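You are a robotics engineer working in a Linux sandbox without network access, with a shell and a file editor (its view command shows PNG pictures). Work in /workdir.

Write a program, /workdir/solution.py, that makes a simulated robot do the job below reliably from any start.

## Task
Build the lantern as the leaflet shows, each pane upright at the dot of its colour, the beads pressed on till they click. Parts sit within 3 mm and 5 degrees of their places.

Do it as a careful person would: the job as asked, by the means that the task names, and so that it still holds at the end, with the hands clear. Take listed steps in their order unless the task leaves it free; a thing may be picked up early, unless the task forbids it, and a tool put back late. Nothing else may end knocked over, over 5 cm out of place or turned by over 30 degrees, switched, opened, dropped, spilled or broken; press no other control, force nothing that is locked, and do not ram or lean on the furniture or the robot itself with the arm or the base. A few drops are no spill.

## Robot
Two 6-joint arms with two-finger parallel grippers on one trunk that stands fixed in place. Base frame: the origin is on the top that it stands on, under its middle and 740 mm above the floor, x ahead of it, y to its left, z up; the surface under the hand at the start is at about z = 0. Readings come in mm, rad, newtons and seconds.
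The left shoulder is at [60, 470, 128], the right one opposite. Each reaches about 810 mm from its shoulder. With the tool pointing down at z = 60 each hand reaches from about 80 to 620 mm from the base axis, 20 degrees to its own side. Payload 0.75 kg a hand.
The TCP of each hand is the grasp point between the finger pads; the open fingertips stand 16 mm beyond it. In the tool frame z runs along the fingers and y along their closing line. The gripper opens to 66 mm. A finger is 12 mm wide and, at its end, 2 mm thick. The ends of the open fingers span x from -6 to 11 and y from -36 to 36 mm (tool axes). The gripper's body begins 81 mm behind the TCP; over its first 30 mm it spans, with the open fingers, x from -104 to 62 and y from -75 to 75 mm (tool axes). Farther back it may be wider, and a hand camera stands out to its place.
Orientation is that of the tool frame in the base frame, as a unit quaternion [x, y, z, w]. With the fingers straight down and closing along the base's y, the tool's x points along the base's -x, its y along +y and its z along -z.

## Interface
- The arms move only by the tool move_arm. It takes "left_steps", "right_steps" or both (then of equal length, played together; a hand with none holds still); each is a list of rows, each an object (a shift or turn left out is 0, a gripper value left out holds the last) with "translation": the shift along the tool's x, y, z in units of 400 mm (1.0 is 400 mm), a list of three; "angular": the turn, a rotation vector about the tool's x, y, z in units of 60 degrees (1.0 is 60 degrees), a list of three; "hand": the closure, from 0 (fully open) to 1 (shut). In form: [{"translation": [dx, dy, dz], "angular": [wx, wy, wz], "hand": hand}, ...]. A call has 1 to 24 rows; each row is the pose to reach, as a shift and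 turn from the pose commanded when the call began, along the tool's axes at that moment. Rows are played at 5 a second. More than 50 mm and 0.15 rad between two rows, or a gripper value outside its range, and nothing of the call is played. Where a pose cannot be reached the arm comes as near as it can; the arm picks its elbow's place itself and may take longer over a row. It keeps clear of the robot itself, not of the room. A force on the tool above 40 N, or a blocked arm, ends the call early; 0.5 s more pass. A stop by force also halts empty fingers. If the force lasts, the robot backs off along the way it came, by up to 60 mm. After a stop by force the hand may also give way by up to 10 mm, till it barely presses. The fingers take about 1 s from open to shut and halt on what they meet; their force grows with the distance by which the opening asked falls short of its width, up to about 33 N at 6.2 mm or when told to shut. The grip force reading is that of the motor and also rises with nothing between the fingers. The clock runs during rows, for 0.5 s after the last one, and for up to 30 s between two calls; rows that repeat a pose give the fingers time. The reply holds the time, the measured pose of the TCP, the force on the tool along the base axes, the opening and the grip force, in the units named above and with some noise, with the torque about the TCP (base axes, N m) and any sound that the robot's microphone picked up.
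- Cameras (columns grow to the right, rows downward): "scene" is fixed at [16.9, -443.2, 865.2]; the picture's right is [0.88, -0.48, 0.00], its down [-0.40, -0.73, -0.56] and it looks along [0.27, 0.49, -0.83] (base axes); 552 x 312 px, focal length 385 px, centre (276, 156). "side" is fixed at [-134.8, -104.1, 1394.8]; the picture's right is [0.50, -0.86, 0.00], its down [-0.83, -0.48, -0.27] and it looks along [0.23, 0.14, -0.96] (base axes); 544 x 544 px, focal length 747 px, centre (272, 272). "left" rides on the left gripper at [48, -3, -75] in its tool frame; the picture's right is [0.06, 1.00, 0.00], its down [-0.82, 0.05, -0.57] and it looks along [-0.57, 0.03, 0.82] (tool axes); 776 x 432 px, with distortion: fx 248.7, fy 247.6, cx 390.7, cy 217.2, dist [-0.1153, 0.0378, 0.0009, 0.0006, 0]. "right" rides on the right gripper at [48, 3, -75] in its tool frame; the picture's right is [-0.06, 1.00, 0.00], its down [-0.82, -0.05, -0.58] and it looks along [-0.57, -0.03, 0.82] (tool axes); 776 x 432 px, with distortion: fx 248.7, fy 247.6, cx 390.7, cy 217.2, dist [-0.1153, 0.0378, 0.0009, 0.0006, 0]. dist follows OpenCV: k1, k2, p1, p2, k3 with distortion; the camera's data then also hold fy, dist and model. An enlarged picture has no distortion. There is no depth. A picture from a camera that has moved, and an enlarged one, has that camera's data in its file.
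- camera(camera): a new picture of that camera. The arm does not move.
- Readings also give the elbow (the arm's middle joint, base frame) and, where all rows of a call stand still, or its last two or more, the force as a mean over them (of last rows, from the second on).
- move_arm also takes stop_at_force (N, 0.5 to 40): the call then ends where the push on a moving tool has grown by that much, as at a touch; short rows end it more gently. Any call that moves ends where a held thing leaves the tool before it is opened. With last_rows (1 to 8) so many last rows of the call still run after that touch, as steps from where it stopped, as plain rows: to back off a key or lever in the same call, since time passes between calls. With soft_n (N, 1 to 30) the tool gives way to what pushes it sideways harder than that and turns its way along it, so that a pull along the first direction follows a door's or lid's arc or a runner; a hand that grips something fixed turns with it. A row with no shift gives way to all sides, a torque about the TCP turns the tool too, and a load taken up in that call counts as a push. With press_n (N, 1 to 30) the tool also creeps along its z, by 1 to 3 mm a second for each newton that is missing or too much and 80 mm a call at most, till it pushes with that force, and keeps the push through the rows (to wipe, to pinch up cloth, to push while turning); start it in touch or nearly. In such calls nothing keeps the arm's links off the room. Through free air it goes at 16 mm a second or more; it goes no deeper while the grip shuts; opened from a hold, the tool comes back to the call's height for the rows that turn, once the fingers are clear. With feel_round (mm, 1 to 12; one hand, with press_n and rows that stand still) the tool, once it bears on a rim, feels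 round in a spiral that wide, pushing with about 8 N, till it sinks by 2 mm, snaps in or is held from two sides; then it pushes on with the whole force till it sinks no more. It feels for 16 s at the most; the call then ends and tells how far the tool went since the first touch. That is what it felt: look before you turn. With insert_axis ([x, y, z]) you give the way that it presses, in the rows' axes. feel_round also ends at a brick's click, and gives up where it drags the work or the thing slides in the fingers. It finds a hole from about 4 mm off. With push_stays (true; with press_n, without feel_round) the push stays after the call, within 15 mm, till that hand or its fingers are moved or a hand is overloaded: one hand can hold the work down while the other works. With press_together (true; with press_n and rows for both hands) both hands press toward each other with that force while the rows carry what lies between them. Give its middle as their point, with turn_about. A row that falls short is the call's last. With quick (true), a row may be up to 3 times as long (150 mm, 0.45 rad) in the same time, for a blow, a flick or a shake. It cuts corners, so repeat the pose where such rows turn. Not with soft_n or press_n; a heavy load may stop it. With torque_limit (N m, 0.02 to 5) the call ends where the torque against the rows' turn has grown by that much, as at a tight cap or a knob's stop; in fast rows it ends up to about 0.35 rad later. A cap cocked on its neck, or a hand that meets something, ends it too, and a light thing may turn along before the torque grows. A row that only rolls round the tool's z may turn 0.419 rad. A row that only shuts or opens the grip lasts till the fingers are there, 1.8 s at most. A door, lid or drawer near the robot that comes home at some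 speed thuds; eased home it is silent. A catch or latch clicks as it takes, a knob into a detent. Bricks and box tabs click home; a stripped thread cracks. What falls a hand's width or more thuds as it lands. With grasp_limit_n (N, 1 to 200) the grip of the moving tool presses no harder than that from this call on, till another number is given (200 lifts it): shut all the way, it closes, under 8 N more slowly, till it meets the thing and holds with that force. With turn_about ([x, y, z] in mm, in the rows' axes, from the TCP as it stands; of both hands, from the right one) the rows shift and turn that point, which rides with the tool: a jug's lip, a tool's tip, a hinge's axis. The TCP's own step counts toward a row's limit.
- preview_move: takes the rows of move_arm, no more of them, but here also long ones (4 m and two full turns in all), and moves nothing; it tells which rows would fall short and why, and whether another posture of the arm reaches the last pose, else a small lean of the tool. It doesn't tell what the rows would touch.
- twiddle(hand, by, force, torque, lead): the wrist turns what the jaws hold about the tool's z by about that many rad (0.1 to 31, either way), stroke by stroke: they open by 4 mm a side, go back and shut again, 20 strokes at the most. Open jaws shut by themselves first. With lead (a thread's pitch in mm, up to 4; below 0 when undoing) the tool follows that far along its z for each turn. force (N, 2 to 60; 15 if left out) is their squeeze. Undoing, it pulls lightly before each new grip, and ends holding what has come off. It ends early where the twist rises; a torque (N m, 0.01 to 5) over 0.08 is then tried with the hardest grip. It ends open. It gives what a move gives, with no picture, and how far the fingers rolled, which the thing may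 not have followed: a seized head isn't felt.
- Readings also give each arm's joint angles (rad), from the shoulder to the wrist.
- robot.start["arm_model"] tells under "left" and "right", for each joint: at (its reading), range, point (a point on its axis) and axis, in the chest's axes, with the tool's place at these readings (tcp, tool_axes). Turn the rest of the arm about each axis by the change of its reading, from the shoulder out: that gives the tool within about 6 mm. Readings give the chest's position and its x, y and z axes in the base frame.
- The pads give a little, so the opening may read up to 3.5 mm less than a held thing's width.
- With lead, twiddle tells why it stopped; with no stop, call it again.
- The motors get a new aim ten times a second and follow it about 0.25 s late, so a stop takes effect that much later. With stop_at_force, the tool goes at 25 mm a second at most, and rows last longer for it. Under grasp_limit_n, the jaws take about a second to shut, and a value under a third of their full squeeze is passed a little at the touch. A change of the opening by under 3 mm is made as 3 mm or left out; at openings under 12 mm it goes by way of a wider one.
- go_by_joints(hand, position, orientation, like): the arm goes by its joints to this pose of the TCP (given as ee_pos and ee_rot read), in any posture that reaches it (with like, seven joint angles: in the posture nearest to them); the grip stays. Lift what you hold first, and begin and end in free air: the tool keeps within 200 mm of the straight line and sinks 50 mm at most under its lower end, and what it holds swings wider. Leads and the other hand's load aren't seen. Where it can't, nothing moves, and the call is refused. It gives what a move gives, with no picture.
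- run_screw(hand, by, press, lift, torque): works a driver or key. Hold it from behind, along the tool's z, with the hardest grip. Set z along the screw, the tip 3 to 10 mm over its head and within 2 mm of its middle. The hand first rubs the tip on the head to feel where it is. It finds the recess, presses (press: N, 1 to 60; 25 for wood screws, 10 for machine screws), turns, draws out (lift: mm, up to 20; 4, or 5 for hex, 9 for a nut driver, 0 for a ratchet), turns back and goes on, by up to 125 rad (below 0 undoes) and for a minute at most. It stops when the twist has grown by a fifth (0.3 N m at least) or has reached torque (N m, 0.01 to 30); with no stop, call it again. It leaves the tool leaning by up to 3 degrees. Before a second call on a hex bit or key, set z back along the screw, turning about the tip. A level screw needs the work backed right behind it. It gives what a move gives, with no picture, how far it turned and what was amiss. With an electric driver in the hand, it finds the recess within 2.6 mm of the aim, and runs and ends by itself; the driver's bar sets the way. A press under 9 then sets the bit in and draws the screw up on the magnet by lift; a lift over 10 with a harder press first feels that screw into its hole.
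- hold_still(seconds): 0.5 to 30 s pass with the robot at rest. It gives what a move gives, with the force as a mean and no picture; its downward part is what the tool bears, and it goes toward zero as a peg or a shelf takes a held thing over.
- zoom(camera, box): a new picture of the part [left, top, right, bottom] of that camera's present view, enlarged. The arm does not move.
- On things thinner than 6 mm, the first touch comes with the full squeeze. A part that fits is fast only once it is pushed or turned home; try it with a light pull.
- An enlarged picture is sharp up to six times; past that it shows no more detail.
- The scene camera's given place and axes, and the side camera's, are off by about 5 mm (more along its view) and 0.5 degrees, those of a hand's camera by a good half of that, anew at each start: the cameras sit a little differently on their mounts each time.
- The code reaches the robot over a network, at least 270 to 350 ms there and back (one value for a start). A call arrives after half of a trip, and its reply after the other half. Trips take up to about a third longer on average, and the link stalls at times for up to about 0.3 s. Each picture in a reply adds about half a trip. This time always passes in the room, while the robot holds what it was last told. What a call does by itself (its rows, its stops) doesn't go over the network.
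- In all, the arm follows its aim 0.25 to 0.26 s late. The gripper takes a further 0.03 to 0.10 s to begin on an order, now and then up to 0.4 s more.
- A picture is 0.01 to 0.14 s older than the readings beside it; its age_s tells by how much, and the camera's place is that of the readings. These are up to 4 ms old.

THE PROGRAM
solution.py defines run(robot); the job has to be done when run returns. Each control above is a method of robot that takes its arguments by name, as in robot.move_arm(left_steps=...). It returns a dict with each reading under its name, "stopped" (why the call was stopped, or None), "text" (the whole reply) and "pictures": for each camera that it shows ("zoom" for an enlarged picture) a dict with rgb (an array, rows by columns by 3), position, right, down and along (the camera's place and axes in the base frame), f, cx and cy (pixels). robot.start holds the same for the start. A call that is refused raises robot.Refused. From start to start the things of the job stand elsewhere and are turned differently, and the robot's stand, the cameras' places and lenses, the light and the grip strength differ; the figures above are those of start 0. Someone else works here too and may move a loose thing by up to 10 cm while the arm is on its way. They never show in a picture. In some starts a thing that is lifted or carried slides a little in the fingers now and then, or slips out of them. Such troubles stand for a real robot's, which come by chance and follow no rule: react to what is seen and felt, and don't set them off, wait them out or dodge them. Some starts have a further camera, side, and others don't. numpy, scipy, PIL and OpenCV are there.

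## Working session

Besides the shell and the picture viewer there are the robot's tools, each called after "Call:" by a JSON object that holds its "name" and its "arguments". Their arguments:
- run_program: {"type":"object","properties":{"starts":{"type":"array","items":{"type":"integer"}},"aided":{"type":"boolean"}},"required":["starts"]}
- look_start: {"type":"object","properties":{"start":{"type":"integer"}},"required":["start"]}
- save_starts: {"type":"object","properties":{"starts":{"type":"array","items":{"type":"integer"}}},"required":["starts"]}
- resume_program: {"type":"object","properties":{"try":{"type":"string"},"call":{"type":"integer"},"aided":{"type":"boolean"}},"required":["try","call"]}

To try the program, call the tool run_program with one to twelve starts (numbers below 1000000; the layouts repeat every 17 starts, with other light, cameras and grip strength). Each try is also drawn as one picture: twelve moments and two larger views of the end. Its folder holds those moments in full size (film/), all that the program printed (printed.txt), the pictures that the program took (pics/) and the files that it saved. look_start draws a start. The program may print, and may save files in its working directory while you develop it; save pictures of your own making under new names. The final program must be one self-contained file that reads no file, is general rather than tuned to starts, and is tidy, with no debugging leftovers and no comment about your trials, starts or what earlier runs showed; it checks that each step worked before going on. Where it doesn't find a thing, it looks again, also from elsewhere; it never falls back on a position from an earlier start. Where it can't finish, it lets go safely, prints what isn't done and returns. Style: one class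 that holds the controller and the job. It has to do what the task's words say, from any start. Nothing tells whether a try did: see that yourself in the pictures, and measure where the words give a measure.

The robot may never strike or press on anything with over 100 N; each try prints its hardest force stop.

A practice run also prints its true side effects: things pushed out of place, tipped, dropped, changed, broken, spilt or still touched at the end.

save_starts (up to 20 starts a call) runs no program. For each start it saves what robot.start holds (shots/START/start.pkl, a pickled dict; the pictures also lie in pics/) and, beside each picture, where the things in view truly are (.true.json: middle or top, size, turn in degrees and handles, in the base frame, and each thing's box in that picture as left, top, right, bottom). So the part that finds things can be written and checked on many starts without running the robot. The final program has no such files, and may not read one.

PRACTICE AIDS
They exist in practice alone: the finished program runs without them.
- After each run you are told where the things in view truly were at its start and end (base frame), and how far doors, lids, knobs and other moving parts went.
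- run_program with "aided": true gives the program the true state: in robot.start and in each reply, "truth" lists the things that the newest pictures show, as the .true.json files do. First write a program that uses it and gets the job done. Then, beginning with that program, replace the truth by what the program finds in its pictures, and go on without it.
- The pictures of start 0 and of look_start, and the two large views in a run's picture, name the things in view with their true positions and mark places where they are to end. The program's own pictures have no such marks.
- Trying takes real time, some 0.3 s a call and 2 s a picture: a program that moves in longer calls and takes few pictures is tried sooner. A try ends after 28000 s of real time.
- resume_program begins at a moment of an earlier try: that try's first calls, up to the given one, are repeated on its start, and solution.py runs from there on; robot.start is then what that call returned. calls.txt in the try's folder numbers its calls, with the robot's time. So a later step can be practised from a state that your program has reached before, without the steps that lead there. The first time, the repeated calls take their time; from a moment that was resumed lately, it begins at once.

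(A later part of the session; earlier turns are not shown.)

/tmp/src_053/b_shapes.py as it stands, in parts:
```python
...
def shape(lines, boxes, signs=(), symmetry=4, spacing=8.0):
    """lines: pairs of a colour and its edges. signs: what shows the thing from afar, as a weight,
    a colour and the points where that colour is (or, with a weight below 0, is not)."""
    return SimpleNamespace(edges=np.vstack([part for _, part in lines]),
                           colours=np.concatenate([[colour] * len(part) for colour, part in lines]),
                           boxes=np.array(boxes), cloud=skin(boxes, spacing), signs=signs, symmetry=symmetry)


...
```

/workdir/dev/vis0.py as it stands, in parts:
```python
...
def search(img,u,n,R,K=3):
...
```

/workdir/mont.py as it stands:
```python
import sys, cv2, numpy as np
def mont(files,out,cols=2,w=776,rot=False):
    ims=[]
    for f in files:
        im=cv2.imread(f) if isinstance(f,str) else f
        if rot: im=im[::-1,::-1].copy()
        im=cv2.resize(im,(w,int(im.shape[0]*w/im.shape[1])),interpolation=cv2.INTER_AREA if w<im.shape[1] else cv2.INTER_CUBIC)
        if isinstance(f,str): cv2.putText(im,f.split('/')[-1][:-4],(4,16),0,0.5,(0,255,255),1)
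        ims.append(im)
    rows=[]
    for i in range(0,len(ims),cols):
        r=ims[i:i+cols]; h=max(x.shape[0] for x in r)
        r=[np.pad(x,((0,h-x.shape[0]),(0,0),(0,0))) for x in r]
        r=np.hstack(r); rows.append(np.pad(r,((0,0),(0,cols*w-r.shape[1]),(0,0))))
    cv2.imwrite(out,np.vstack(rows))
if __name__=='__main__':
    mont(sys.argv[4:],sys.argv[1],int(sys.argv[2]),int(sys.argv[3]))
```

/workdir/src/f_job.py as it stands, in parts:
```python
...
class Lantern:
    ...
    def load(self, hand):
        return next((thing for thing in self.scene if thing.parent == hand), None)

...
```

Call:
{"name": "run_program", "arguments": {"starts": [121,122,123,124,125,126,127,128,129,130,131,132]}}

```text
start 121: the program ran to its end; ended at 1703 s after 784 calls; force stops 0; side effects: none; picture: runs/053_start121/film.png
truly, at the start (base frame, mm): lantern base middle [346.0, 185.0, 62.0], turned -177.0 degrees; battery tea light middle [455.0, 366.0, 18.0], turned 64.0 degrees; grooved post middle [258.0, 88.0, 45.0], turned 135.0 degrees; grooved post middle [504.0, 421.0, 45.0], turned 97.0 degrees; grooved post middle [241.0, 28.0, 45.0], turned 179.0 degrees; grooved post middle [495.0, 485.0, 45.0], turned 166.0 degrees; lantern pane middle [380.0, -91.0, 51.0], turned -6.0 degrees; lantern pane middle [369.0, -193.0, 51.0], turned -6.0 degrees; lantern pane middle [385.0, -44.0, 51.0], turned -6.0 degrees; lantern pane middle [374.0, -144.0, 51.0], turned -6.0 degrees; lantern roof middle [323.0, 397.0, 21.0], turned -68.0 degrees; cap bead middle [288.0, -113.0, 9.0], turned 63.0 degrees; cap bead middle [86.0, 43.0, 9.0], turned -101.0 degrees; cap bead middle [284.0, 32.0, 9.0], turned 15.0 degrees; cap bead middle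 [232.0, -54.0, 9.0], turned -145.0 degrees; slotted block middle [377.0, -117.0, 11.0], turned -96.0 degrees
truly, at the end (base frame, mm): lantern base middle [345.0, 185.0, 62.0], turned -176.0 degrees; battery tea light middle [346.0, 184.0, 38.0], turned -23.0 degrees; grooved post middle [301.0, 224.0, 65.0], turned -87.0 degrees; grooved post middle [390.0, 146.0, 65.0], turned -82.0 degrees; grooved post middle [385.0, 230.0, 65.0], turned 5.0 degrees; grooved post middle [306.0, 140.0, 65.0], turned 94.0 degrees; lantern pane middle [348.0, 142.0, 65.0], turned 3.0 degrees; lantern pane middle [387.0, 187.0, 65.0], turned -87.0 degrees; lantern pane middle [303.0, 183.0, 65.0], turned 94.0 degrees; lantern pane middle [342.0, 227.0, 65.0], turned 4.0 degrees; lantern roof middle [345.0, 184.0, 131.0], turned 94.0 degrees; cap bead middle [390.0, 146.0, 125.0], turned 101.0 degrees; cap bead middle [306.0, 140.0, 125.0], turned 67.0 degrees; cap bead middle [301.0, 224.0, 125.0], turned 64.0 degrees; cap bead middle [385.0, 229.0, 125.0], turned -138.0 degrees
The lantern is built.

start 122: the program ran to its end; ended at 1919 s after 910 calls; force stops 0; side effects: none; picture: runs/053_start122/film.png
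truly, at the start (base frame, mm): lantern base middle [187.0, 47.0, 62.0], turned -23.0 degrees; battery tea light middle [464.0, -26.0, 18.0], turned 8.0 degrees; grooved post middle [354.0, 102.0, 45.0], turned 95.0 degrees; grooved post middle [390.0, 9.0, 45.0], turned 165.0 degrees; grooved post middle [229.0, 210.0, 45.0], turned 80.0 degrees; grooved post middle [300.0, 112.0, 45.0], turned 71.0 degrees; lantern pane middle [303.0, -229.0, 51.0], turned 23.0 degrees; lantern pane middle [343.0, -324.0, 51.0], turned 23.0 degrees; lantern pane middle [284.0, -186.0, 51.0], turned 23.0 degrees; lantern pane middle [323.0, -278.0, 51.0], turned 23.0 degrees; lantern roof middle [308.0, 387.0, 21.0], turned 109.0 degrees; cap bead middle [154.0, -111.0, 9.0], turned 81.0 degrees; cap bead middle [154.0, -73.0, 9.0], turned 61.0 degrees; cap bead middle [300.0, -65.0, 9.0], turned -166.0 degrees; cap bead middle [227.0, -90.0, 9.0], turned 134.0 degrees; slotted block middle [313.0, -254.0, 11.0], turned -67.0 degrees
truly, at the end (base frame, mm): lantern base middle [184.0, 45.0, 62.0], turned -21.0 degrees; battery tea light middle [184.0, 45.0, 38.0], turned 106.0 degrees; grooved post middle [130.0, 21.0, 65.0], turned 65.0 degrees; grooved post middle [160.0, 99.0, 65.0], turned -21.0 degrees; grooved post middle [238.0, 70.0, 65.0], turned -21.0 degrees; grooved post middle [209.0, -8.0, 65.0], turned -110.0 degrees; lantern pane middle [199.0, 84.0, 65.0], turned -20.0 degrees; lantern pane middle [145.0, 60.0, 65.0], turned -110.0 degrees; lantern pane middle [223.0, 31.0, 65.0], turned -111.0 degrees; lantern pane middle [170.0, 6.0, 65.0], turned -20.0 degrees; lantern roof middle [184.0, 45.0, 131.0], turned -111.0 degrees; cap bead middle [238.0,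 70.0, 125.0], turned 32.0 degrees; cap bead middle [209.0, -9.0, 125.0], turned 16.0 degrees; cap bead middle [160.0, 100.0, 125.0], turned -113.0 degrees; cap bead middle [130.0, 21.0, 125.0], turned 50.0 degrees; slotted block middle [313.0, -255.0, 11.0], turned -67.0 degrees
The lantern is built.

start 123: the program ran to its end; ended at 1959 s after 949 calls; force stops 0; side effects: none; picture: runs/053_start123/film.png
truly, at the start (base frame, mm): lantern base middle [95.0, 269.0, 62.0], turned 61.0 degrees; battery tea light middle [295.0, 130.0, 18.0], turned -118.0 degrees; grooved post middle [180.0, -42.0, 45.0], turned -25.0 degrees; grooved post middle [324.0, -34.0, 45.0], turned 83.0 degrees; grooved post middle [206.0, 15.0, 45.0], turned 59.0 degrees; grooved post middle [248.0, -95.0, 45.0], turned -111.0 degrees; lantern pane middle [369.0, -186.0, 51.0], turned -15.0 degrees; lantern pane middle [342.0, -285.0, 51.0], turned -15.0 degrees; lantern pane middle [381.0, -141.0, 51.0], turned -15.0 degrees; lantern pane middle [355.0, -237.0, 51.0], turned -15.0 degrees; lantern roof middle [356.0, 288.0, 21.0], turned 68.0 degrees; cap bead middle [79.0, -206.0, 9.0], turned 66.0 degrees; cap bead middle [242.0, -194.0, 9.0], turned -98.0 degrees; cap bead middle [327.0, -76.0, 9.0], turned -143.0 degrees; cap bead middle [240.0, -268.0, 9.0], turned 23.0 degrees; slotted block middle [362.0, -212.0, 11.0], turned -105.0 degrees
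truly, at the end (base frame, mm): lantern base middle [96.0, 268.0, 62.0], turned 61.0 degrees; battery tea light middle [95.0, 269.0, 38.0], turned -147.0 degrees; grooved post middle [39.0, 252.0, 65.0], turned -119.0 degrees; grooved post middle [80.0, 325.0, 65.0], turned 61.0 degrees; grooved post middle [153.0, 285.0, 65.0], turned 61.0 degrees; grooved post middle [112.0, 211.0, 65.0], turned 151.0 degrees; lantern pane middle [59.0, 288.0, 65.0], turned 61.0 degrees; lantern pane middle [76.0, 231.0, 65.0], turned 151.0 degrees; lantern pane middle [117.0, 305.0, 65.0], turned 151.0 degrees; lantern pane middle [133.0, 248.0, 65.0], turned 61.0 degrees; lantern roof middle [96.0, 269.0, 131.0], turned 151.0 degrees; cap bead middle [39.0, 252.0, 125.0], turned -121.0 degrees; cap bead middle [112.0, 211.0, 125.0], turned -105.0 degrees; cap bead middle [80.0, 325.0, 125.0], turned 132.0 degrees; cap bead middle [153.0, 285.0, 125.0], turned 36.0 degrees; glue stick lid middle [600.0, 460.0, 76.0], turned -40.0 degrees
Looking again, as a bead doesn't snap on.
The lantern is built.

start 124: the program ran to its end; ended at 1676 s after 796 calls; force stops 0; side effects: none; picture: runs/053_start124/film.png
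truly, at the start (base frame, mm): lantern base middle [155.0, 49.0, 62.0], turned -164.0 degrees; battery tea light middle [408.0, 200.0, 18.0], turned 138.0 degrees; grooved post middle [312.0, 66.0, 45.0], turned 156.0 degrees; grooved post middle [296.0, 121.0, 45.0], turned -109.0 degrees; grooved post middle [261.0, 194.0, 45.0], turned -92.0 degrees; grooved post middle [421.0, 74.0, 45.0], turned -3.0 degrees; lantern pane middle [455.0, -85.0, 51.0], turned -27.0 degrees; lantern pane middle [409.0, -177.0, 51.0], turned -27.0 degrees; lantern pane middle [477.0, -43.0, 51.0], turned -27.0 degrees; lantern pane middle [432.0, -132.0, 51.0], turned -27.0 degrees; lantern roof middle [405.0, 443.0, 21.0], turned -52.0 degrees; cap bead middle [140.0, -75.0, 9.0], turned -54.0 degrees; cap bead middle [114.0, -131.0, 9.0], turned 110.0 degrees; cap bead middle [309.0, -83.0, 9.0], turned 178.0 degrees; cap bead middle [154.0, -136.0, 9.0], turned 165.0 degrees; slotted block middle [443.0, -108.0, 11.0], turned -117.0 degrees
truly, at the end (base frame, mm): lantern base middle [155.0, 46.0, 62.0], turned -163.0 degrees; battery tea light middle [154.0, 45.0, 38.0], turned -101.0 degrees; grooved post middle [103.0, 74.0, 65.0], turned 16.0 degrees; grooved post middle [126.0, -6.0, 65.0], turned -76.0 degrees; grooved post middle [207.0, 17.0, 65.0], turned -167.0 degrees; grooved post middle [183.0, 98.0, 65.0], turned -159.0 degrees; lantern pane middle [166.0, 5.0, 65.0], turned -162.0 degrees; lantern pane middle [196.0, 57.0, 65.0], turned -73.0 degrees; lantern pane middle [115.0, 33.0, 65.0], turned 107.0 degrees; lantern pane middle [142.0, 85.0, 65.0], turned 16.0 degrees; lantern roof middle [155.0, 45.0, 131.0], turned 17.0 degrees; cap bead middle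 [207.0, 17.0, 125.0], turned -141.0 degrees; cap bead middle [102.0, 74.0, 125.0], turned -169.0 degrees; cap bead middle [183.0, 98.0, 125.0], turned -153.0 degrees; cap bead middle [126.0, -6.0, 125.0], turned 104.0 degrees
Looking again, as the bead isn't where it was.
The lantern is built.

start 125: the program ran to its end; ended at 1747 s after 848 calls; force stops 1, the hardest at 40 N; side effects: none; picture: runs/053_start125/film.png
truly, at the start (base frame, mm): lantern base middle [358.0, 186.0, 62.0], turned 75.0 degrees; battery tea light middle [418.0, 355.0, 18.0], turned -68.0 degrees; grooved post middle [413.0, 297.0, 45.0], turned -63.0 degrees; grooved post middle [87.0, 195.0, 45.0], turned 97.0 degrees; grooved post middle [123.0, 73.0, 45.0], turned -106.0 degrees; grooved post middle [396.0, 31.0, 45.0], turned 174.0 degrees; lantern pane middle [369.0, -139.0, 51.0], turned -10.0 degrees; lantern pane middle [352.0, -241.0, 51.0], turned -10.0 degrees; lantern pane middle [377.0, -93.0, 51.0], turned -10.0 degrees; lantern pane middle [360.0, -191.0, 51.0], turned -10.0 degrees; lantern roof middle [372.0, 591.0, 21.0], turned -67.0 degrees; cap bead middle [158.0, 112.0, 9.0], turned -179.0 degrees; cap bead middle [173.0, 41.0, 9.0], turned -109.0 degrees; cap bead middle [227.0, 83.0, 9.0], turned -65.0 degrees; cap bead middle [298.0, -1.0, 9.0], turned -155.0 degrees; slotted block middle [365.0, -165.0, 11.0], turned -100.0 degrees
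truly, at the end (base frame, mm): lantern base middle [354.0, 190.0, 62.0], turned 78.0 degrees; battery tea light middle [355.0, 189.0, 38.0], turned -156.0 degrees; grooved post middle [386.0, 140.0, 65.0], turned 78.0 degrees; grooved post middle [404.0, 222.0, 65.0], turned 78.0 degrees; grooved post middle [323.0, 240.0, 65.0], turned -11.0 degrees; grooved post middle [304.0, 158.0, 65.0], turned -101.0 degrees; lantern pane middle [313.0, 199.0, 65.0], turned -103.0 degrees; lantern pane middle [346.0, 149.0, 65.0], turned -13.0 degrees; lantern pane middle [363.0, 231.0, 65.0], turned -13.0 degrees; lantern pane middle [395.0, 181.0, 65.0], turned 78.0 degrees; lantern roof middle [355.0, 189.0, 131.0], turned 168.0 degrees; cap bead middle [386.0, 140.0, 125.0], turned 127.0 degrees; cap bead middle [405.0, 222.0, 125.0], turned 64.0 degrees; cap bead middle [304.0, 158.0, 125.0], turned -34.0 degrees; cap bead middle [323.0, 240.0, 125.0], turned -167.0 degrees
The lantern is built.

start 126: the program ran to its end; ended at 1642 s after 794 calls; force stops 0; side effects: none; picture: runs/053_start126/film.png
truly, at the start (base frame, mm): lantern base middle [430.0, -70.0, 62.0], turned -73.0 degrees; battery tea light middle [341.0, 47.0, 18.0], turned -163.0 degrees; grooved post middle [388.0, 145.0, 45.0], turned -32.0 degrees; grooved post middle [329.0, 158.0, 45.0], turned 116.0 degrees; grooved post middle [159.0, 100.0, 45.0], turned 22.0 degrees; grooved post middle [280.0, -164.0, 45.0], turned 88.0 degrees; lantern pane middle [361.0, -327.0, 51.0], turned 25.0 degrees; lantern pane middle [404.0, -421.0, 51.0], turned 25.0 degrees; lantern pane middle [341.0, -285.0, 51.0], turned 25.0 degrees; lantern pane middle [383.0, -375.0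, 51.0], turned 25.0 degrees; lantern roof middle [190.0, 326.0, 21.0], turned 175.0 degrees; cap bead middle [94.0, -170.0, 9.0], turned 82.0 degrees; cap bead middle [212.0, -267.0, 9.0], turned 81.0 degrees; cap bead middle [234.0, -216.0, 9.0], turned 101.0 degrees; cap bead middle [102.0, -306.0, 9.0], turned -115.0 degrees; slotted block middle [372.0, -351.0, 11.0], turned -65.0 degrees
truly, at the end (base frame, mm): lantern base middle [430.0, -68.0, 62.0], turned -73.0 degrees; battery tea light middle [429.0, -68.0, 38.0], turned 49.0 degrees; grooved post middle [482.0, -96.0, 65.0], turned 13.0 degrees; grooved post middle [402.0, -120.0, 65.0], turned -163.0 degrees; grooved post middle [458.0, -15.0, 65.0], turned -164.0 degrees; grooved post middle [377.0, -40.0, 65.0], turned -161.0 degrees; lantern pane middle [470.0, -55.0, 65.0], turned -72.0 degrees; lantern pane middle [417.0, -28.0, 65.0], turned -163.0 degrees; lantern pane middle [442.0, -107.0, 65.0], turned 17.0 degrees; lantern pane middle [390.0, -80.0, 65.0], turned 107.0 degrees; lantern roof middle [430.0, -68.0, 131.0], turned 17.0 degrees; cap bead middle [458.0, -16.0, 125.0], turned 103.0 degrees; cap bead middle [377.0, -40.0, 125.0], turned 142.0 degrees; cap bead middle [402.0, -121.0, 125.0], turned -168.0 degrees; cap bead middle [482.0, -96.0, 125.0], turned 60.0 degrees; slotted block middle [372.0, -351.0, 11.0], turned -65.0 degrees
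Looking again, as the fingers missed the post.
The lantern is built.

start 127: the program ran to its end; ended at 1547 s after 764 calls; force stops 0; side effects: none; picture: runs/053_start127/film.png
truly, at the start (base frame, mm): lantern base middle [251.0, 19.0, 62.0], turned -88.0 degrees; battery tea light middle [332.0, 171.0, 18.0], turned -59.0 degrees; grooved post middle [436.0, 58.0, 45.0], turned 178.0 degrees; grooved post middle [427.0, 149.0, 45.0], turned 122.0 degrees; grooved post middle [211.0, 319.0, 45.0], turned 41.0 degrees; grooved post middle [379.0, 31.0, 45.0], turned 104.0 degrees; lantern pane middle [417.0, -154.0, 51.0], turned -33.0 degrees; lantern pane middle [361.0, -240.0, 51.0], turned -33.0 degrees; lantern pane middle [443.0, -114.0, 51.0], turned -33.0 degrees; lantern pane middle [388.0, -198.0, 51.0], turned -33.0 degrees; lantern roof middle [319.0, 338.0, 21.0], turned -82.0 degrees; cap bead middle [122.0, -25.0, 9.0], turned -57.0 degrees; cap bead middle [136.0, -123.0, 9.0], turned -90.0 degrees; cap bead middle [280.0, -80.0, 9.0], turned -115.0 degrees; cap bead middle [175.0, -133.0, 9.0], turned -77.0 degrees; slotted block middle [402.0, -176.0, 11.0], turned -123.0 degrees
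truly, at the end (base frame, mm): lantern base middle [251.0, 19.0, 62.0], turned -88.0 degrees; battery tea light middle [251.0, 19.0, 38.0], turned -86.0 degrees; grooved post middle [295.0, -21.0, 65.0], turned -178.0 degrees; grooved post middle [292.0, 62.0, 65.0], turned 91.0 degrees; grooved post middle [208.0, 60.0, 65.0], turned 92.0 degrees; grooved post middle [210.0, -24.0, 65.0], turned -178.0 degrees; lantern pane middle [293.0, 20.0, 65.0], turned -88.0 degrees; lantern pane middle [250.0, 61.0, 65.0], turned 2.0 degrees; lantern pane middle [252.0, -23.0, 65.0], turned 2.0 degrees; lantern pane middle [209.0, 18.0, 65.0], turned -89.0 degrees; lantern roof middle [251.0, 19.0, 131.0], turned -88.0 degrees; cap bead middle [208.0, 60.0, 125.0], turned 163.0 degrees; cap bead middle [211.0, -24.0, 125.0], turned 113.0 degrees; cap bead middle [295.0, -22.0, 125.0], turned 152.0 degrees; cap bead middle [292.0, 62.0, 125.0], turned -61.0 degrees
Looking again, as the bead isn't where it was.
Looking again, as the bead isn't where it was.
The lantern is built.

start 128: the program ran to its end; ended at 1441 s after 713 calls; force stops 0; side effects: none; picture: runs/053_start128/film.png
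truly, at the start (base frame, mm): lantern base middle [297.0, -87.0, 62.0], turned 96.0 degrees; battery tea light middle [68.0, 86.0, 18.0], turned -156.0 degrees; grooved post middle [436.0, 385.0, 45.0], turned 32.0 degrees; grooved post middle [300.0, 257.0, 45.0], turned 160.0 degrees; grooved post middle [262.0, 106.0, 45.0], turned -78.0 degrees; grooved post middle [89.0, -117.0, 45.0], turned 175.0 degrees; lantern pane middle [331.0, -297.0, 51.0], turned 5.0 degrees; lantern pane middle [341.0, -400.0, 51.0], turned 5.0 degrees; lantern pane middle [327.0, -250.0, 51.0], turned 5.0 degrees; lantern pane middle [336.0, -350.0, 51.0], turned 5.0 degrees; lantern roof middle [159.0, 302.0, 21.0], turned 76.0 degrees; cap bead middle [45.0, -82.0, 9.0], turned -149.0 degrees; cap bead middle [45.0, -185.0, 9.0], turned 73.0 degrees; cap bead middle [245.0, -203.0, 9.0], turned 111.0 degrees; cap bead middle [111.0, -273.0, 9.0], turned -9.0 degrees; slotted block middle [334.0, -324.0, 11.0], turned -85.0 degrees
truly, at the end (base frame, mm): lantern base middle [297.0, -87.0, 62.0], turned 96.0 degrees; battery tea light middle [297.0, -86.0, 38.0], turned 90.0 degrees; grooved post middle [343.0, -125.0, 65.0], turned 96.0 degrees; grooved post middle [260.0, -133.0, 65.0], turned -83.0 degrees; grooved post middle [335.0, -41.0, 65.0], turned -85.0 degrees; grooved post middle [251.0, -50.0, 65.0], turned -82.0 degrees; lantern pane middle [255.0, -92.0, 65.0], turned -85.0 degrees; lantern pane middle [302.0, -128.0, 65.0], turned -174.0 degrees; lantern pane middle [293.0, -44.0, 65.0], turned 6.0 degrees; lantern pane middle [339.0, -83.0, 65.0], turned -84.0 degrees; lantern roof middle [297.0, -87.0, 131.0], turned -84.0 degrees; cap bead middle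 [343.0, -124.0, 125.0], turned -153.0 degrees; cap bead middle [334.0, -41.0, 125.0], turned -73.0 degrees; cap bead middle [260.0, -133.0, 125.0], turned -136.0 degrees; cap bead middle [251.0, -50.0, 125.0], turned -119.0 degrees; slotted block middle [333.0, -321.0, 11.0], turned -84.0 degrees
The lantern is built.

start 129: the program ran to its end; ended at 2318 s after 1088 calls; force stops 0; side effects: none; picture: runs/053_start129/film.png
truly, at the start (base frame, mm): lantern base middle [225.0, 78.0, 62.0], turned -10.0 degrees; battery tea light middle [82.0, -152.0, 18.0], turned 58.0 degrees; grooved post middle [162.0, -75.0, 45.0], turned -135.0 degrees; grooved post middle [97.0, -23.0, 45.0], turned -27.0 degrees; grooved post middle [-30.0, -164.0, 45.0], turned 31.0 degrees; grooved post middle [-33.0, 104.0, 45.0], turned 80.0 degrees; lantern pane middle [34.0, 209.0, 51.0], turned -169.0 degrees; lantern pane middle [14.0, 310.0, 51.0], turned -169.0 degrees; lantern pane middle [43.0, 162.0, 51.0], turned -169.0 degrees; lantern pane middle [23.0, 260.0, 51.0], turned -169.0 degrees; lantern roof middle [134.0, -270.0, 21.0], turned 2.0 degrees; cap bead middle [276.0, 218.0, 9.0], turned 145.0 degrees; cap bead middle [386.0, 148.0, 9.0], turned 12.0 degrees; cap bead middle [94.0, 69.0, 9.0], turned -146.0 degrees; cap bead middle [254.0, 291.0, 9.0], turned -57.0 degrees
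truly, at the end (base frame, mm): lantern base middle [222.0, 85.0, 62.0], turned -4.0 degrees; battery tea light middle [222.0, 85.0, 38.0], turned -153.0 degrees; grooved post middle [183.0, 130.0, 65.0], turned 84.0 degrees; grooved post middle [177.0, 46.0, 65.0], turned 86.0 degrees; grooved post middle [261.0, 40.0, 65.0], turned -92.0 degrees; grooved post middle [267.0, 123.0, 65.0], turned -93.0 degrees; lantern pane middle [225.0, 126.0, 65.0], turned -4.0 degrees; lantern pane middle [180.0, 88.0, 65.0], turned 86.0 degrees; lantern pane middle [263.0, 82.0, 65.0], turned 86.0 degrees; lantern pane middle [218.0, 42.0, 65.0], turned -4.0 degrees; lantern roof middle [221.0, 85.0, 131.0], turned 86.0 degrees; cap bead middle [261.0, 40.0, 125.0], turned -146.0 degrees; cap bead middle [183.0, 130.0, 125.0], turned -160.0 degrees; cap bead middle [267.0, 123.0, 125.0], turned 125.0 degrees; cap bead middle [177.0, 46.0, 125.0], turned 137.0 degrees
Looking again, as the bead isn't where it was.
The lantern is built.

start 130: the program ran to its end; ended at 1744 s after 802 calls; force stops 0; side effects: none; picture: runs/053_start130/film.png
truly, at the start (base frame, mm): lantern base middle [274.0, 156.0, 62.0], turned -11.0 degrees; battery tea light middle [337.0, 322.0, 18.0], turned 135.0 degrees; grooved post middle [234.0, 284.0, 45.0], turned -63.0 degrees; grooved post middle [378.0, 73.0, 45.0], turned -21.0 degrees; grooved post middle [492.0, 107.0, 45.0], turned -104.0 degrees; grooved post middle [440.0, 163.0, 45.0], turned -104.0 degrees; lantern pane middle [440.0, -70.0, 51.0], turned -23.0 degrees; lantern pane middle [400.0, -165.0, 51.0], turned -23.0 degrees; lantern pane middle [459.0, -27.0, 51.0], turned -23.0 degrees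; lantern pane middle [419.0, -119.0, 51.0], turned -23.0 degrees; lantern roof middle [387.0, 509.0, 21.0], turned -91.0 degrees; cap bead middle [314.0, -62.0, 9.0], turned 103.0 degrees; cap bead middle [89.0, 44.0, 9.0], turned 73.0 degrees; cap bead middle [250.0, 47.0, 9.0], turned 2.0 degrees; cap bead middle [273.0, -34.0, 9.0], turned -154.0 degrees; slotted block middle [430.0, -94.0, 11.0], turned -113.0 degrees
truly, at the end (base frame, mm): lantern base middle [274.0, 156.0, 62.0], turned -11.0 degrees; battery tea light middle [274.0, 157.0, 38.0], turned 142.0 degrees; grooved post middle [323.0, 189.0, 65.0], turned -11.0 degrees; grooved post middle [224.0, 123.0, 65.0], turned -10.0 degrees; grooved post middle [241.0, 206.0, 65.0], turned -12.0 degrees; grooved post middle [307.0, 107.0, 65.0], turned 78.0 degrees; lantern pane middle [282.0, 197.0, 65.0], turned -11.0 degrees; lantern pane middle [233.0, 165.0, 65.0], turned 79.0 degrees; lantern pane middle [315.0, 148.0, 65.0], turned 79.0 degrees; lantern pane middle [266.0, 114.0, 65.0], turned -12.0 degrees; lantern roof middle [274.0, 156.0, 131.0], turned 169.0 degrees; cap bead middle [323.0, 189.0, 125.0], turned 1.0 degrees; cap bead middle [224.0, 123.0, 125.0], turned -136.0 degrees; cap bead middle [307.0, 107.0, 125.0], turned -132.0 degrees; cap bead middle [241.0, 206.0, 125.0], turned -155.0 degrees
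Looking again, as the bead isn't where it was.
The lantern is built.

start 131: the program ran to its end; ended at 1753 s after 806 calls; force stops 0; side effects: none; picture: runs/053_start131/film.png
truly, at the start (base frame, mm): lantern base middle [357.0, 113.0, 62.0], turned -90.0 degrees; battery tea light middle [134.0, 265.0, 18.0], turned -167.0 degrees; grooved post middle [401.0, 1.0, 45.0], turned 143.0 degrees; grooved post middle [247.0, 74.0, 45.0], turned -153.0 degrees; grooved post middle [45.0, 131.0, 45.0], turned 111.0 degrees; grooved post middle [134.0, -110.0, 45.0], turned -3.0 degrees; lantern pane middle [316.0, -202.0, 51.0], turned -20.0 degrees; lantern pane middle [281.0, -299.0, 51.0], turned -20.0 degrees; lantern pane middle [332.0, -158.0, 51.0], turned -20.0 degrees; lantern pane middle [298.0, -252.0, 51.0], turned -20.0 degrees; lantern roof middle [374.0, 387.0, 21.0], turned 107.0 degrees; cap bead middle [94.0, -31.0, 9.0], turned 135.0 degrees; cap bead middle [178.0, -206.0, 9.0], turned -96.0 degrees; cap bead middle [338.0, -13.0, 9.0], turned -75.0 degrees; cap bead middle [285.0, -5.0, 9.0], turned -103.0 degrees; leaflet middle [547.0, 53.0, 133.0], turned -91.0 degrees
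truly, at the end (base frame, mm): lantern base middle [358.0, 112.0, 62.0], turned -91.0 degrees; battery tea light middle [358.0, 111.0, 38.0], turned -8.0 degrees; grooved post middle [399.0, 69.0, 65.0], turned 91.0 degrees; grooved post middle [315.0, 70.0, 65.0], turned -1.0 degrees; grooved post middle [316.0, 154.0, 65.0], turned -89.0 degrees; grooved post middle [400.0, 154.0, 65.0], turned 176.0 degrees; lantern pane middle [399.0, 111.0, 65.0], turned 90.0 degrees; lantern pane middle [358.0, 154.0, 65.0], turned 179.0 degrees; lantern pane middle [357.0, 70.0, 65.0], turned 179.0 degrees; lantern pane middle [316.0, 112.0, 65.0], turned 89.0 degrees; lantern roof middle [358.0, 111.0, 131.0], turned -1.0 degrees; cap bead middle [316.0, 155.0, 125.0], turned 161.0 degrees; cap bead middle [399.0, 70.0, 125.0], turned -3.0 degrees; cap bead middle [315.0, 71.0, 125.0], turned -74.0 degrees; cap bead middle [400.0, 154.0, 125.0], turned 139.0 degrees; slotted block middle [307.0, -228.0, 11.0], turned -110.0 degrees
The lantern is built.

start 132: the program ran to its end; ended at 1951 s after 905 calls; force stops 0; side effects: none; picture: runs/053_start132/film.png
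truly, at the start (base frame, mm): lantern base middle [467.0, -24.0, 62.0], turned -2.0 degrees; battery tea light middle [339.0, 387.0, 18.0], turned -174.0 degrees; grooved post middle [214.0, 211.0, 45.0], turned -10.0 degrees; grooved post middle [312.0, 41.0, 45.0], turned -136.0 degrees; grooved post middle [389.0, 570.0, 45.0], turned -46.0 degrees; grooved post middle [511.0, 383.0, 45.0], turned -6.0 degrees; lantern pane middle [340.0, -138.0, 51.0], turned 2.0 degrees; lantern pane middle [343.0, -241.0, 51.0], turned 2.0 degrees; lantern pane middle [339.0, -91.0, 51.0], turned 2.0 degrees; lantern pane middle [341.0, -191.0, 51.0], turned 2.0 degrees; lantern roof middle [419.0, 234.0, 21.0], turned -91.0 degrees; cap bead middle [128.0, -62.0, 9.0], turned -28.0 degrees; cap bead middle [120.0, -13.0, 9.0], turned -11.0 degrees; cap bead middle [326.0, 124.0, 9.0], turned -81.0 degrees; cap bead middle [212.0, -20.0, 9.0], turned -34.0 degrees; slotted block middle [341.0, -164.0, 11.0], turned -88.0 degrees
truly, at the end (base frame, mm): lantern base middle [467.0, -22.0, 62.0], turned 1.0 degrees; battery tea light middle [467.0, -22.0, 38.0], turned -173.0 degrees; grooved post middle [510.0, -64.0, 65.0], turned 1.0 degrees; grooved post middle [426.0, -66.0, 65.0], turned -90.0 degrees; grooved post middle [509.0, 20.0, 65.0], turned 95.0 degrees; grooved post middle [424.0, 18.0, 65.0], turned 92.0 degrees; lantern pane middle [466.0, 19.0, 65.0], turned -180.0 degrees; lantern pane middle [426.0, -24.0, 65.0], turned -89.0 degrees; lantern pane middle [510.0, -22.0, 65.0], turned 90.0 degrees; lantern pane middle [468.0, -65.0, 65.0], turned 2.0 degrees; lantern roof middle [467.0, -22.0, 131.0], turned -89.0 degrees; cap bead middle [510.0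, -64.0, 125.0], turned -144.0 degrees; cap bead middle [425.0, 19.0, 125.0], turned 178.0 degrees; cap bead middle [509.0, 20.0, 125.0], turned -149.0 degrees; cap bead middle [426.0, -65.0, 125.0], turned -168.0 degrees
The lantern is built.
```

```bash
cd /workdir && ls runs/053_start125 runs/053_start125/film; ls runs/053_start125/pics | tail -8; grep -v -E "s (move_arm|zoom)$" runs/053_start125/calls.txt | head; cat runs/053_start125/printed.txt; python3 -c "
from PIL import Image; print(Image.open('runs/053_start125/film.png').size)"
```

```text
runs/053_start125:
calls.txt
film
film.png
pics
printed.txt
solution.py

runs/053_start125/film:
00_0s.png
01_59s.png
02_97s.png
03_182s.png
04_292s.png
05_405s.png
06_633s.png
07_824s.png
08_1015s.png
09_1256s.png
10_1467s.png
11_1747s.png
888_zoom.json
888_zoom.png
889_zoom.json
889_zoom.png
907_zoom.json
907_zoom.png
908_zoom.json
908_zoom.png
3 5.8 s go_by_joints
5 9.4 s go_by_joints
829 1709.7 s go_by_joints
The lantern is built.
(1280, 1000)
```

View /workdir/runs/053_start125/film.png

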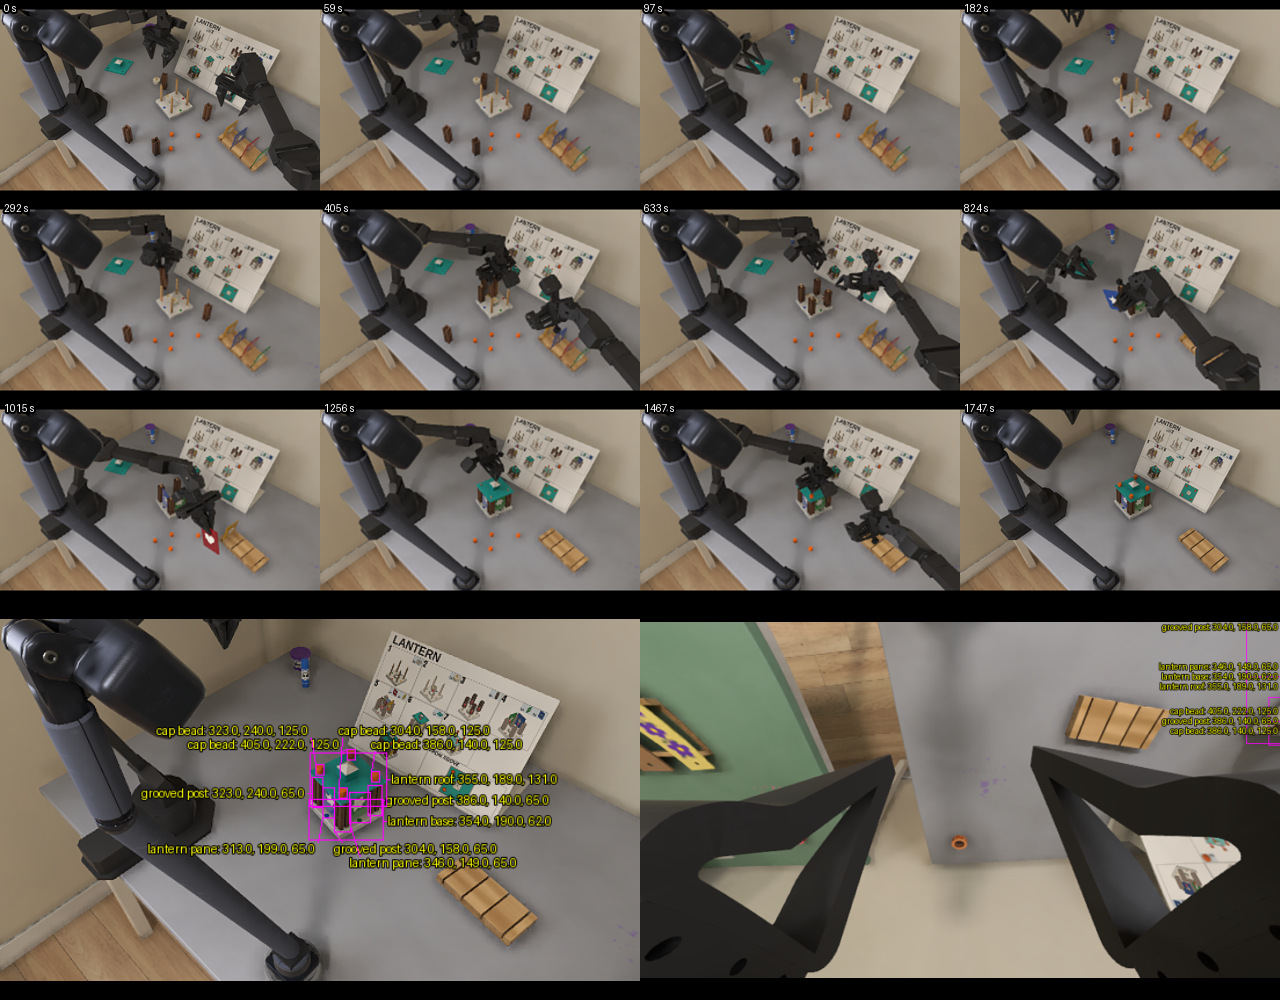

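```bash
cd /workdir && cat runs/053_start125/pics/908_zoom.json; cat > dev/sides.py <<'E'
"""sides.py out.png RUN:x,y,yaw ... : the best late picture of each side of the lantern."""
import sys,glob,json,re,numpy as np,cv2
rows=[]
for a in sys.argv[2:]:
    run,p=a.split(':'); x,y,yaw=map(float,p.split(','))
    fs=sorted(glob.glob(f'/workdir/runs/{run}/pics/*_zoom.json'),key=lambda f:int(re.search(r'(\d+)_zoom',f)[1]))
    fs=fs[int(len(fs)*.62):]; row=[]
    for k in range(4):
        t=np.radians(yaw+90*k); n=np.array([np.cos(t),np.sin(t),0]); u=np.array([-n[1],n[0],0]); c=np.array([x,y,0])
        pts=np.array([c+n*o+u*s+(0,0,z) for o,z in((64,15),(42,100)) for s in(-45,45)]); dot=c+n*52.5+(0,0,20); best=None
        for f in fs:
            j=json.load(open(f)); im=cv2.imread(f[:-4]+'png') if best is None else None
            R=np.array([j['right'],j['down'],j['along']]); e=np.array(j['position']); q=(np.vstack([pts,dot])-e)@R.T
            if q[:,2].min()<20: continue
            px=q[:,:2]/q[:,2:]*j['f']+(j['cx'],j['cy']); w=(e-dot)/np.linalg.norm(e-dot)
            if im is not None: size=np.array(im.shape[1::-1])
            ins=min((px[4]-0).min(),(size-px[4]).min())
            s=min(w@n,.6)+min(w[2],.4)+min(ins,50)/50
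            if best is None or s>=best[0]-.01: best=(s,f,px,(np.array([dot,dot+(0,0,50)])-e)@R.T)
        _,f,px,q=best; im=cv2.imread(f[:-4]+'png'); m=px.mean(0); h=np.ptp(px,axis=0).max()*.75
        up=q[1,:2]/q[1,2]-q[0,:2]/q[0,2]; A=cv2.getRotationMatrix2D(tuple(m),np.degrees(np.arctan2(up[0],-up[1])),100/h); A[:,2]+=100-m
        o=cv2.warpAffine(im,A,(200,200)); cv2.putText(o,run[-3:]+' '+re.search(r'(\d+)_zoom',f)[1],(2,14),0,.45,(0,255,255),1); row.append(o)
    rows.append(np.hstack(row+[np.zeros((200,12,3),np.uint8)]))
rows+=[rows[0]*0]*(len(rows)%2)
cv2.imwrite(sys.argv[1],np.vstack([np.hstack(rows[i:i+2]) for i in range(0,len(rows),2)]))
E
python3 dev/sides.py m1.png 053_start121:345,185,-176 053_start122:184,45,-21 053_start123:96,268,61 053_start124:155,46,-163 053_start125:354,190,78 053_start126:430,-68,-73 053_start127:251,19,-88 053_start128:297,-87,96 053_start129:222,85,-4 053_start130:274,156,-11 053_start131:358,112,-91 053_start132:467,-22,1 && ls -la m1.png
```

```text
{"position": [262.8, -6.6, 199.3], "right": [-0.6352, 0.5701, 0.5211], "down": [0.4641, -0.2575, 0.8475], "along": [0.6174, 0.7802, -0.101], "f": 486.2, "cx": 451.5, "cy": 468.6, "age_s": 0.05}-rw-r--r-- 1 agent agent 2563161 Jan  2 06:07 m1.png
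```

View /workdir/m1.png

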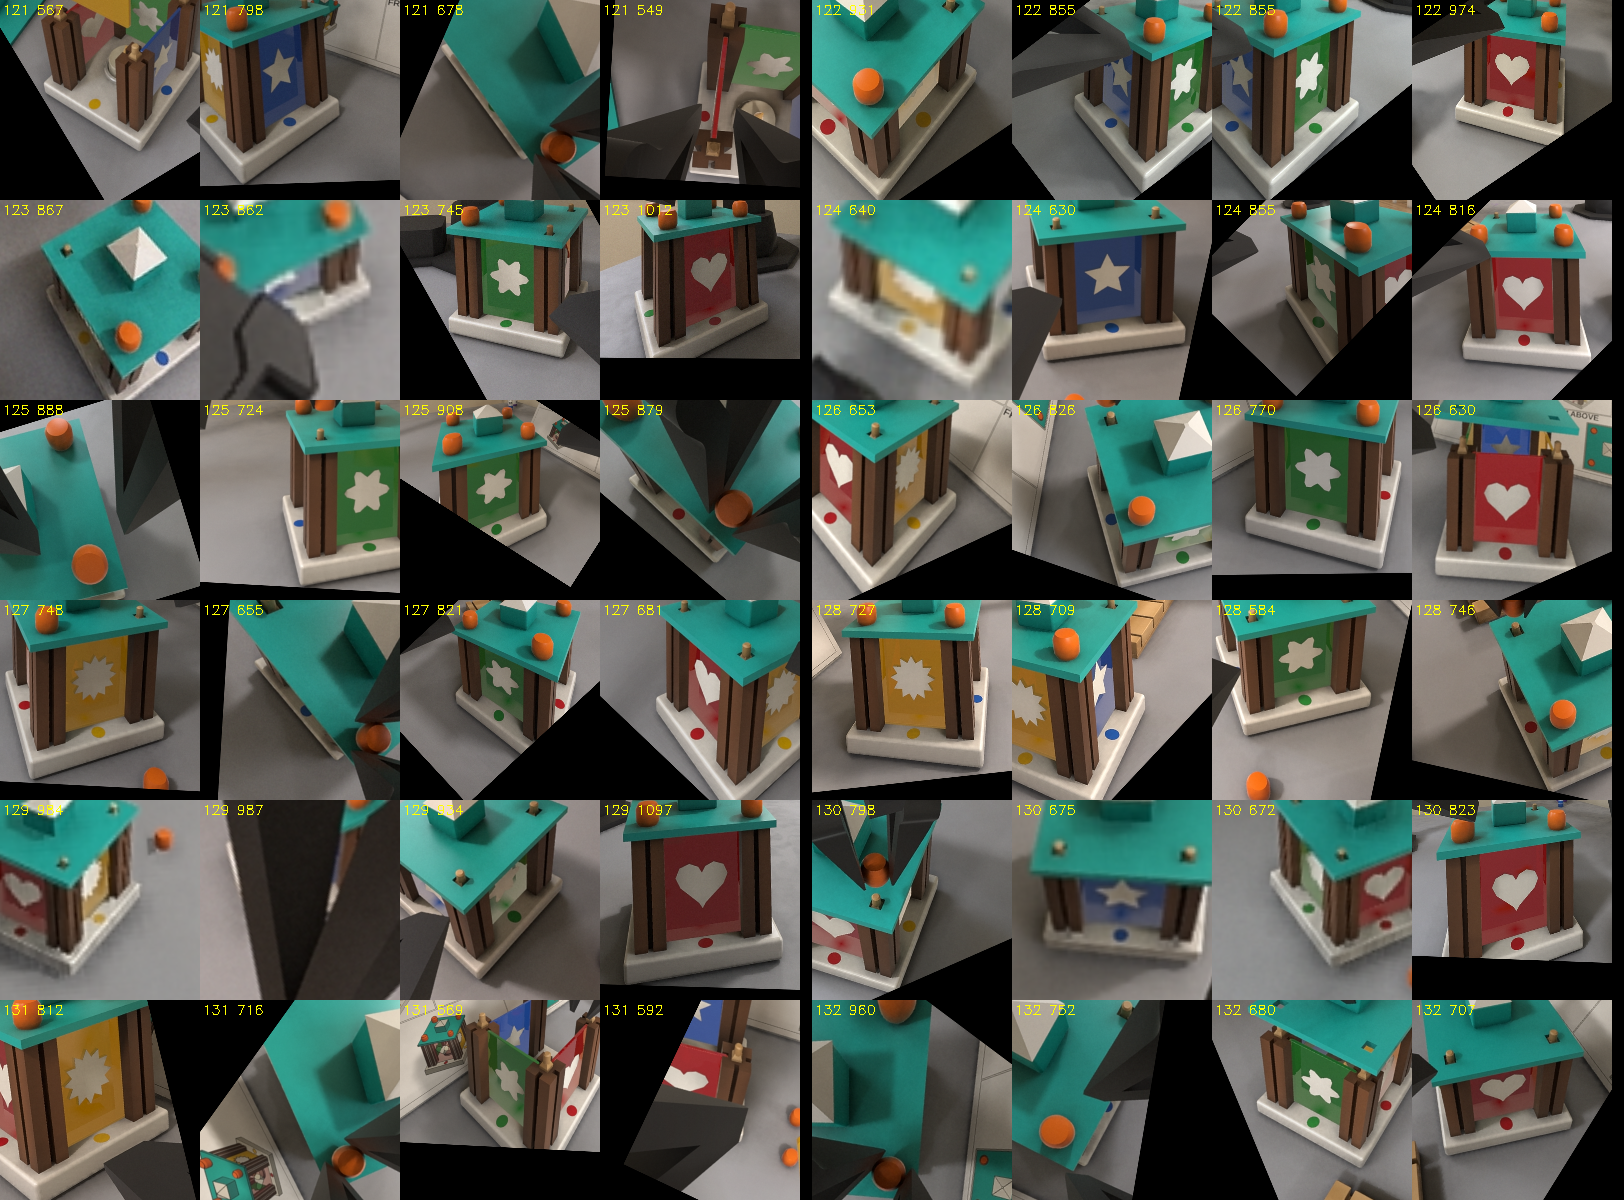

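```bash
cd /workdir && cat > dev/before_again.py <<'E'
import sys,glob,json,re
for run in sys.argv[1:]:
    fs=sorted(glob.glob(f'/workdir/runs/{run}/pics/*_zoom.json'),key=lambda f:int(re.search(r'(\d+)_zoom',f)[1]))
    for i,f in enumerate(fs):
        j=json.load(open(f))
        if j['position'][2]>780 and i>3 and abs(j['position'][0])<120: print(fs[i-1][:-4]+'png')
E
python3 dev/before_again.py 053_start12{3,4,6,7,9} 053_start130 | tee /tmp/l.txt; python3 mont.py m2.png 3 530 $(cat /tmp/l.txt); ls -la m2.png
```

```text
/workdir/runs/053_start126/pics/282_zoom.png
-rw-r--r-- 1 agent agent 168538 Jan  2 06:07 m2.png
```

```bash
cd /workdir && for r in 123 124 127 129 130; do echo $r $(ls runs/053_start$r/pics/*_zoom.json | wc -l) $(grep -c zoom runs/053_start$r/calls.txt); python3 - <<E
import glob,json,re
fs=sorted(glob.glob('/workdir/runs/053_start$r/pics/*_zoom.json'),key=lambda f:int(re.search(r'(\d+)_zoom',f)[1]))
print([(re.search(r'(\d+)_zoom',f)[1],j['position']) for f in fs for j in [json.load(open(f))] if j.get('position',[0,0,999])[2]>600 ][:12])
E
done
```

```text
123 212 212
[('009', [-190.7, 659.6, 1208.9]), ('862', [-190.7, 659.6, 1208.9])]
124 185 185
[('009', [-274.1, -431.7, 1139.8]), ('640', [-274.1, -431.7, 1139.8])]
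127 191 191
[('009', [-75.0, -389.9, 755.9]), ('588', [-75.0, -389.9, 755.9]), ('757', [-75.0, -389.9, 755.9])]
129 233 233
[('008', [615.8, -597.3, 802.9]), ('984', [615.8, -597.3, 802.9])]
130 195 195
[('009', [-186.8, -344.1, 711.9]), ('672', [-186.8, -344.1, 711.9])]
```

```bash
cd /workdir && sed -i "s/if j\['position'\]\[2\]>780 and i>3 and abs(j\['position'\]\[0\])<120/if i and j['position']==json.load(open(fs[0]))['position']/" dev/before_again.py && python3 dev/before_again.py 053_start12{3,4,6,7,9} 053_start130 | tee /tmp/l.txt; python3 mont.py m2.png 3 530 $(cat /tmp/l.txt); ls -la m2.png
```

```text
/workdir/runs/053_start123/pics/841_zoom.png
/workdir/runs/053_start124/pics/637_zoom.png
/workdir/runs/053_start126/pics/282_zoom.png
/workdir/runs/053_start127/pics/583_zoom.png
/workdir/runs/053_start127/pics/754_zoom.png
/workdir/runs/053_start129/pics/982_zoom.png
/workdir/runs/053_start130/pics/669_zoom.png
-rw-r--r-- 1 agent agent 1157877 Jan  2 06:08 m2.png
```

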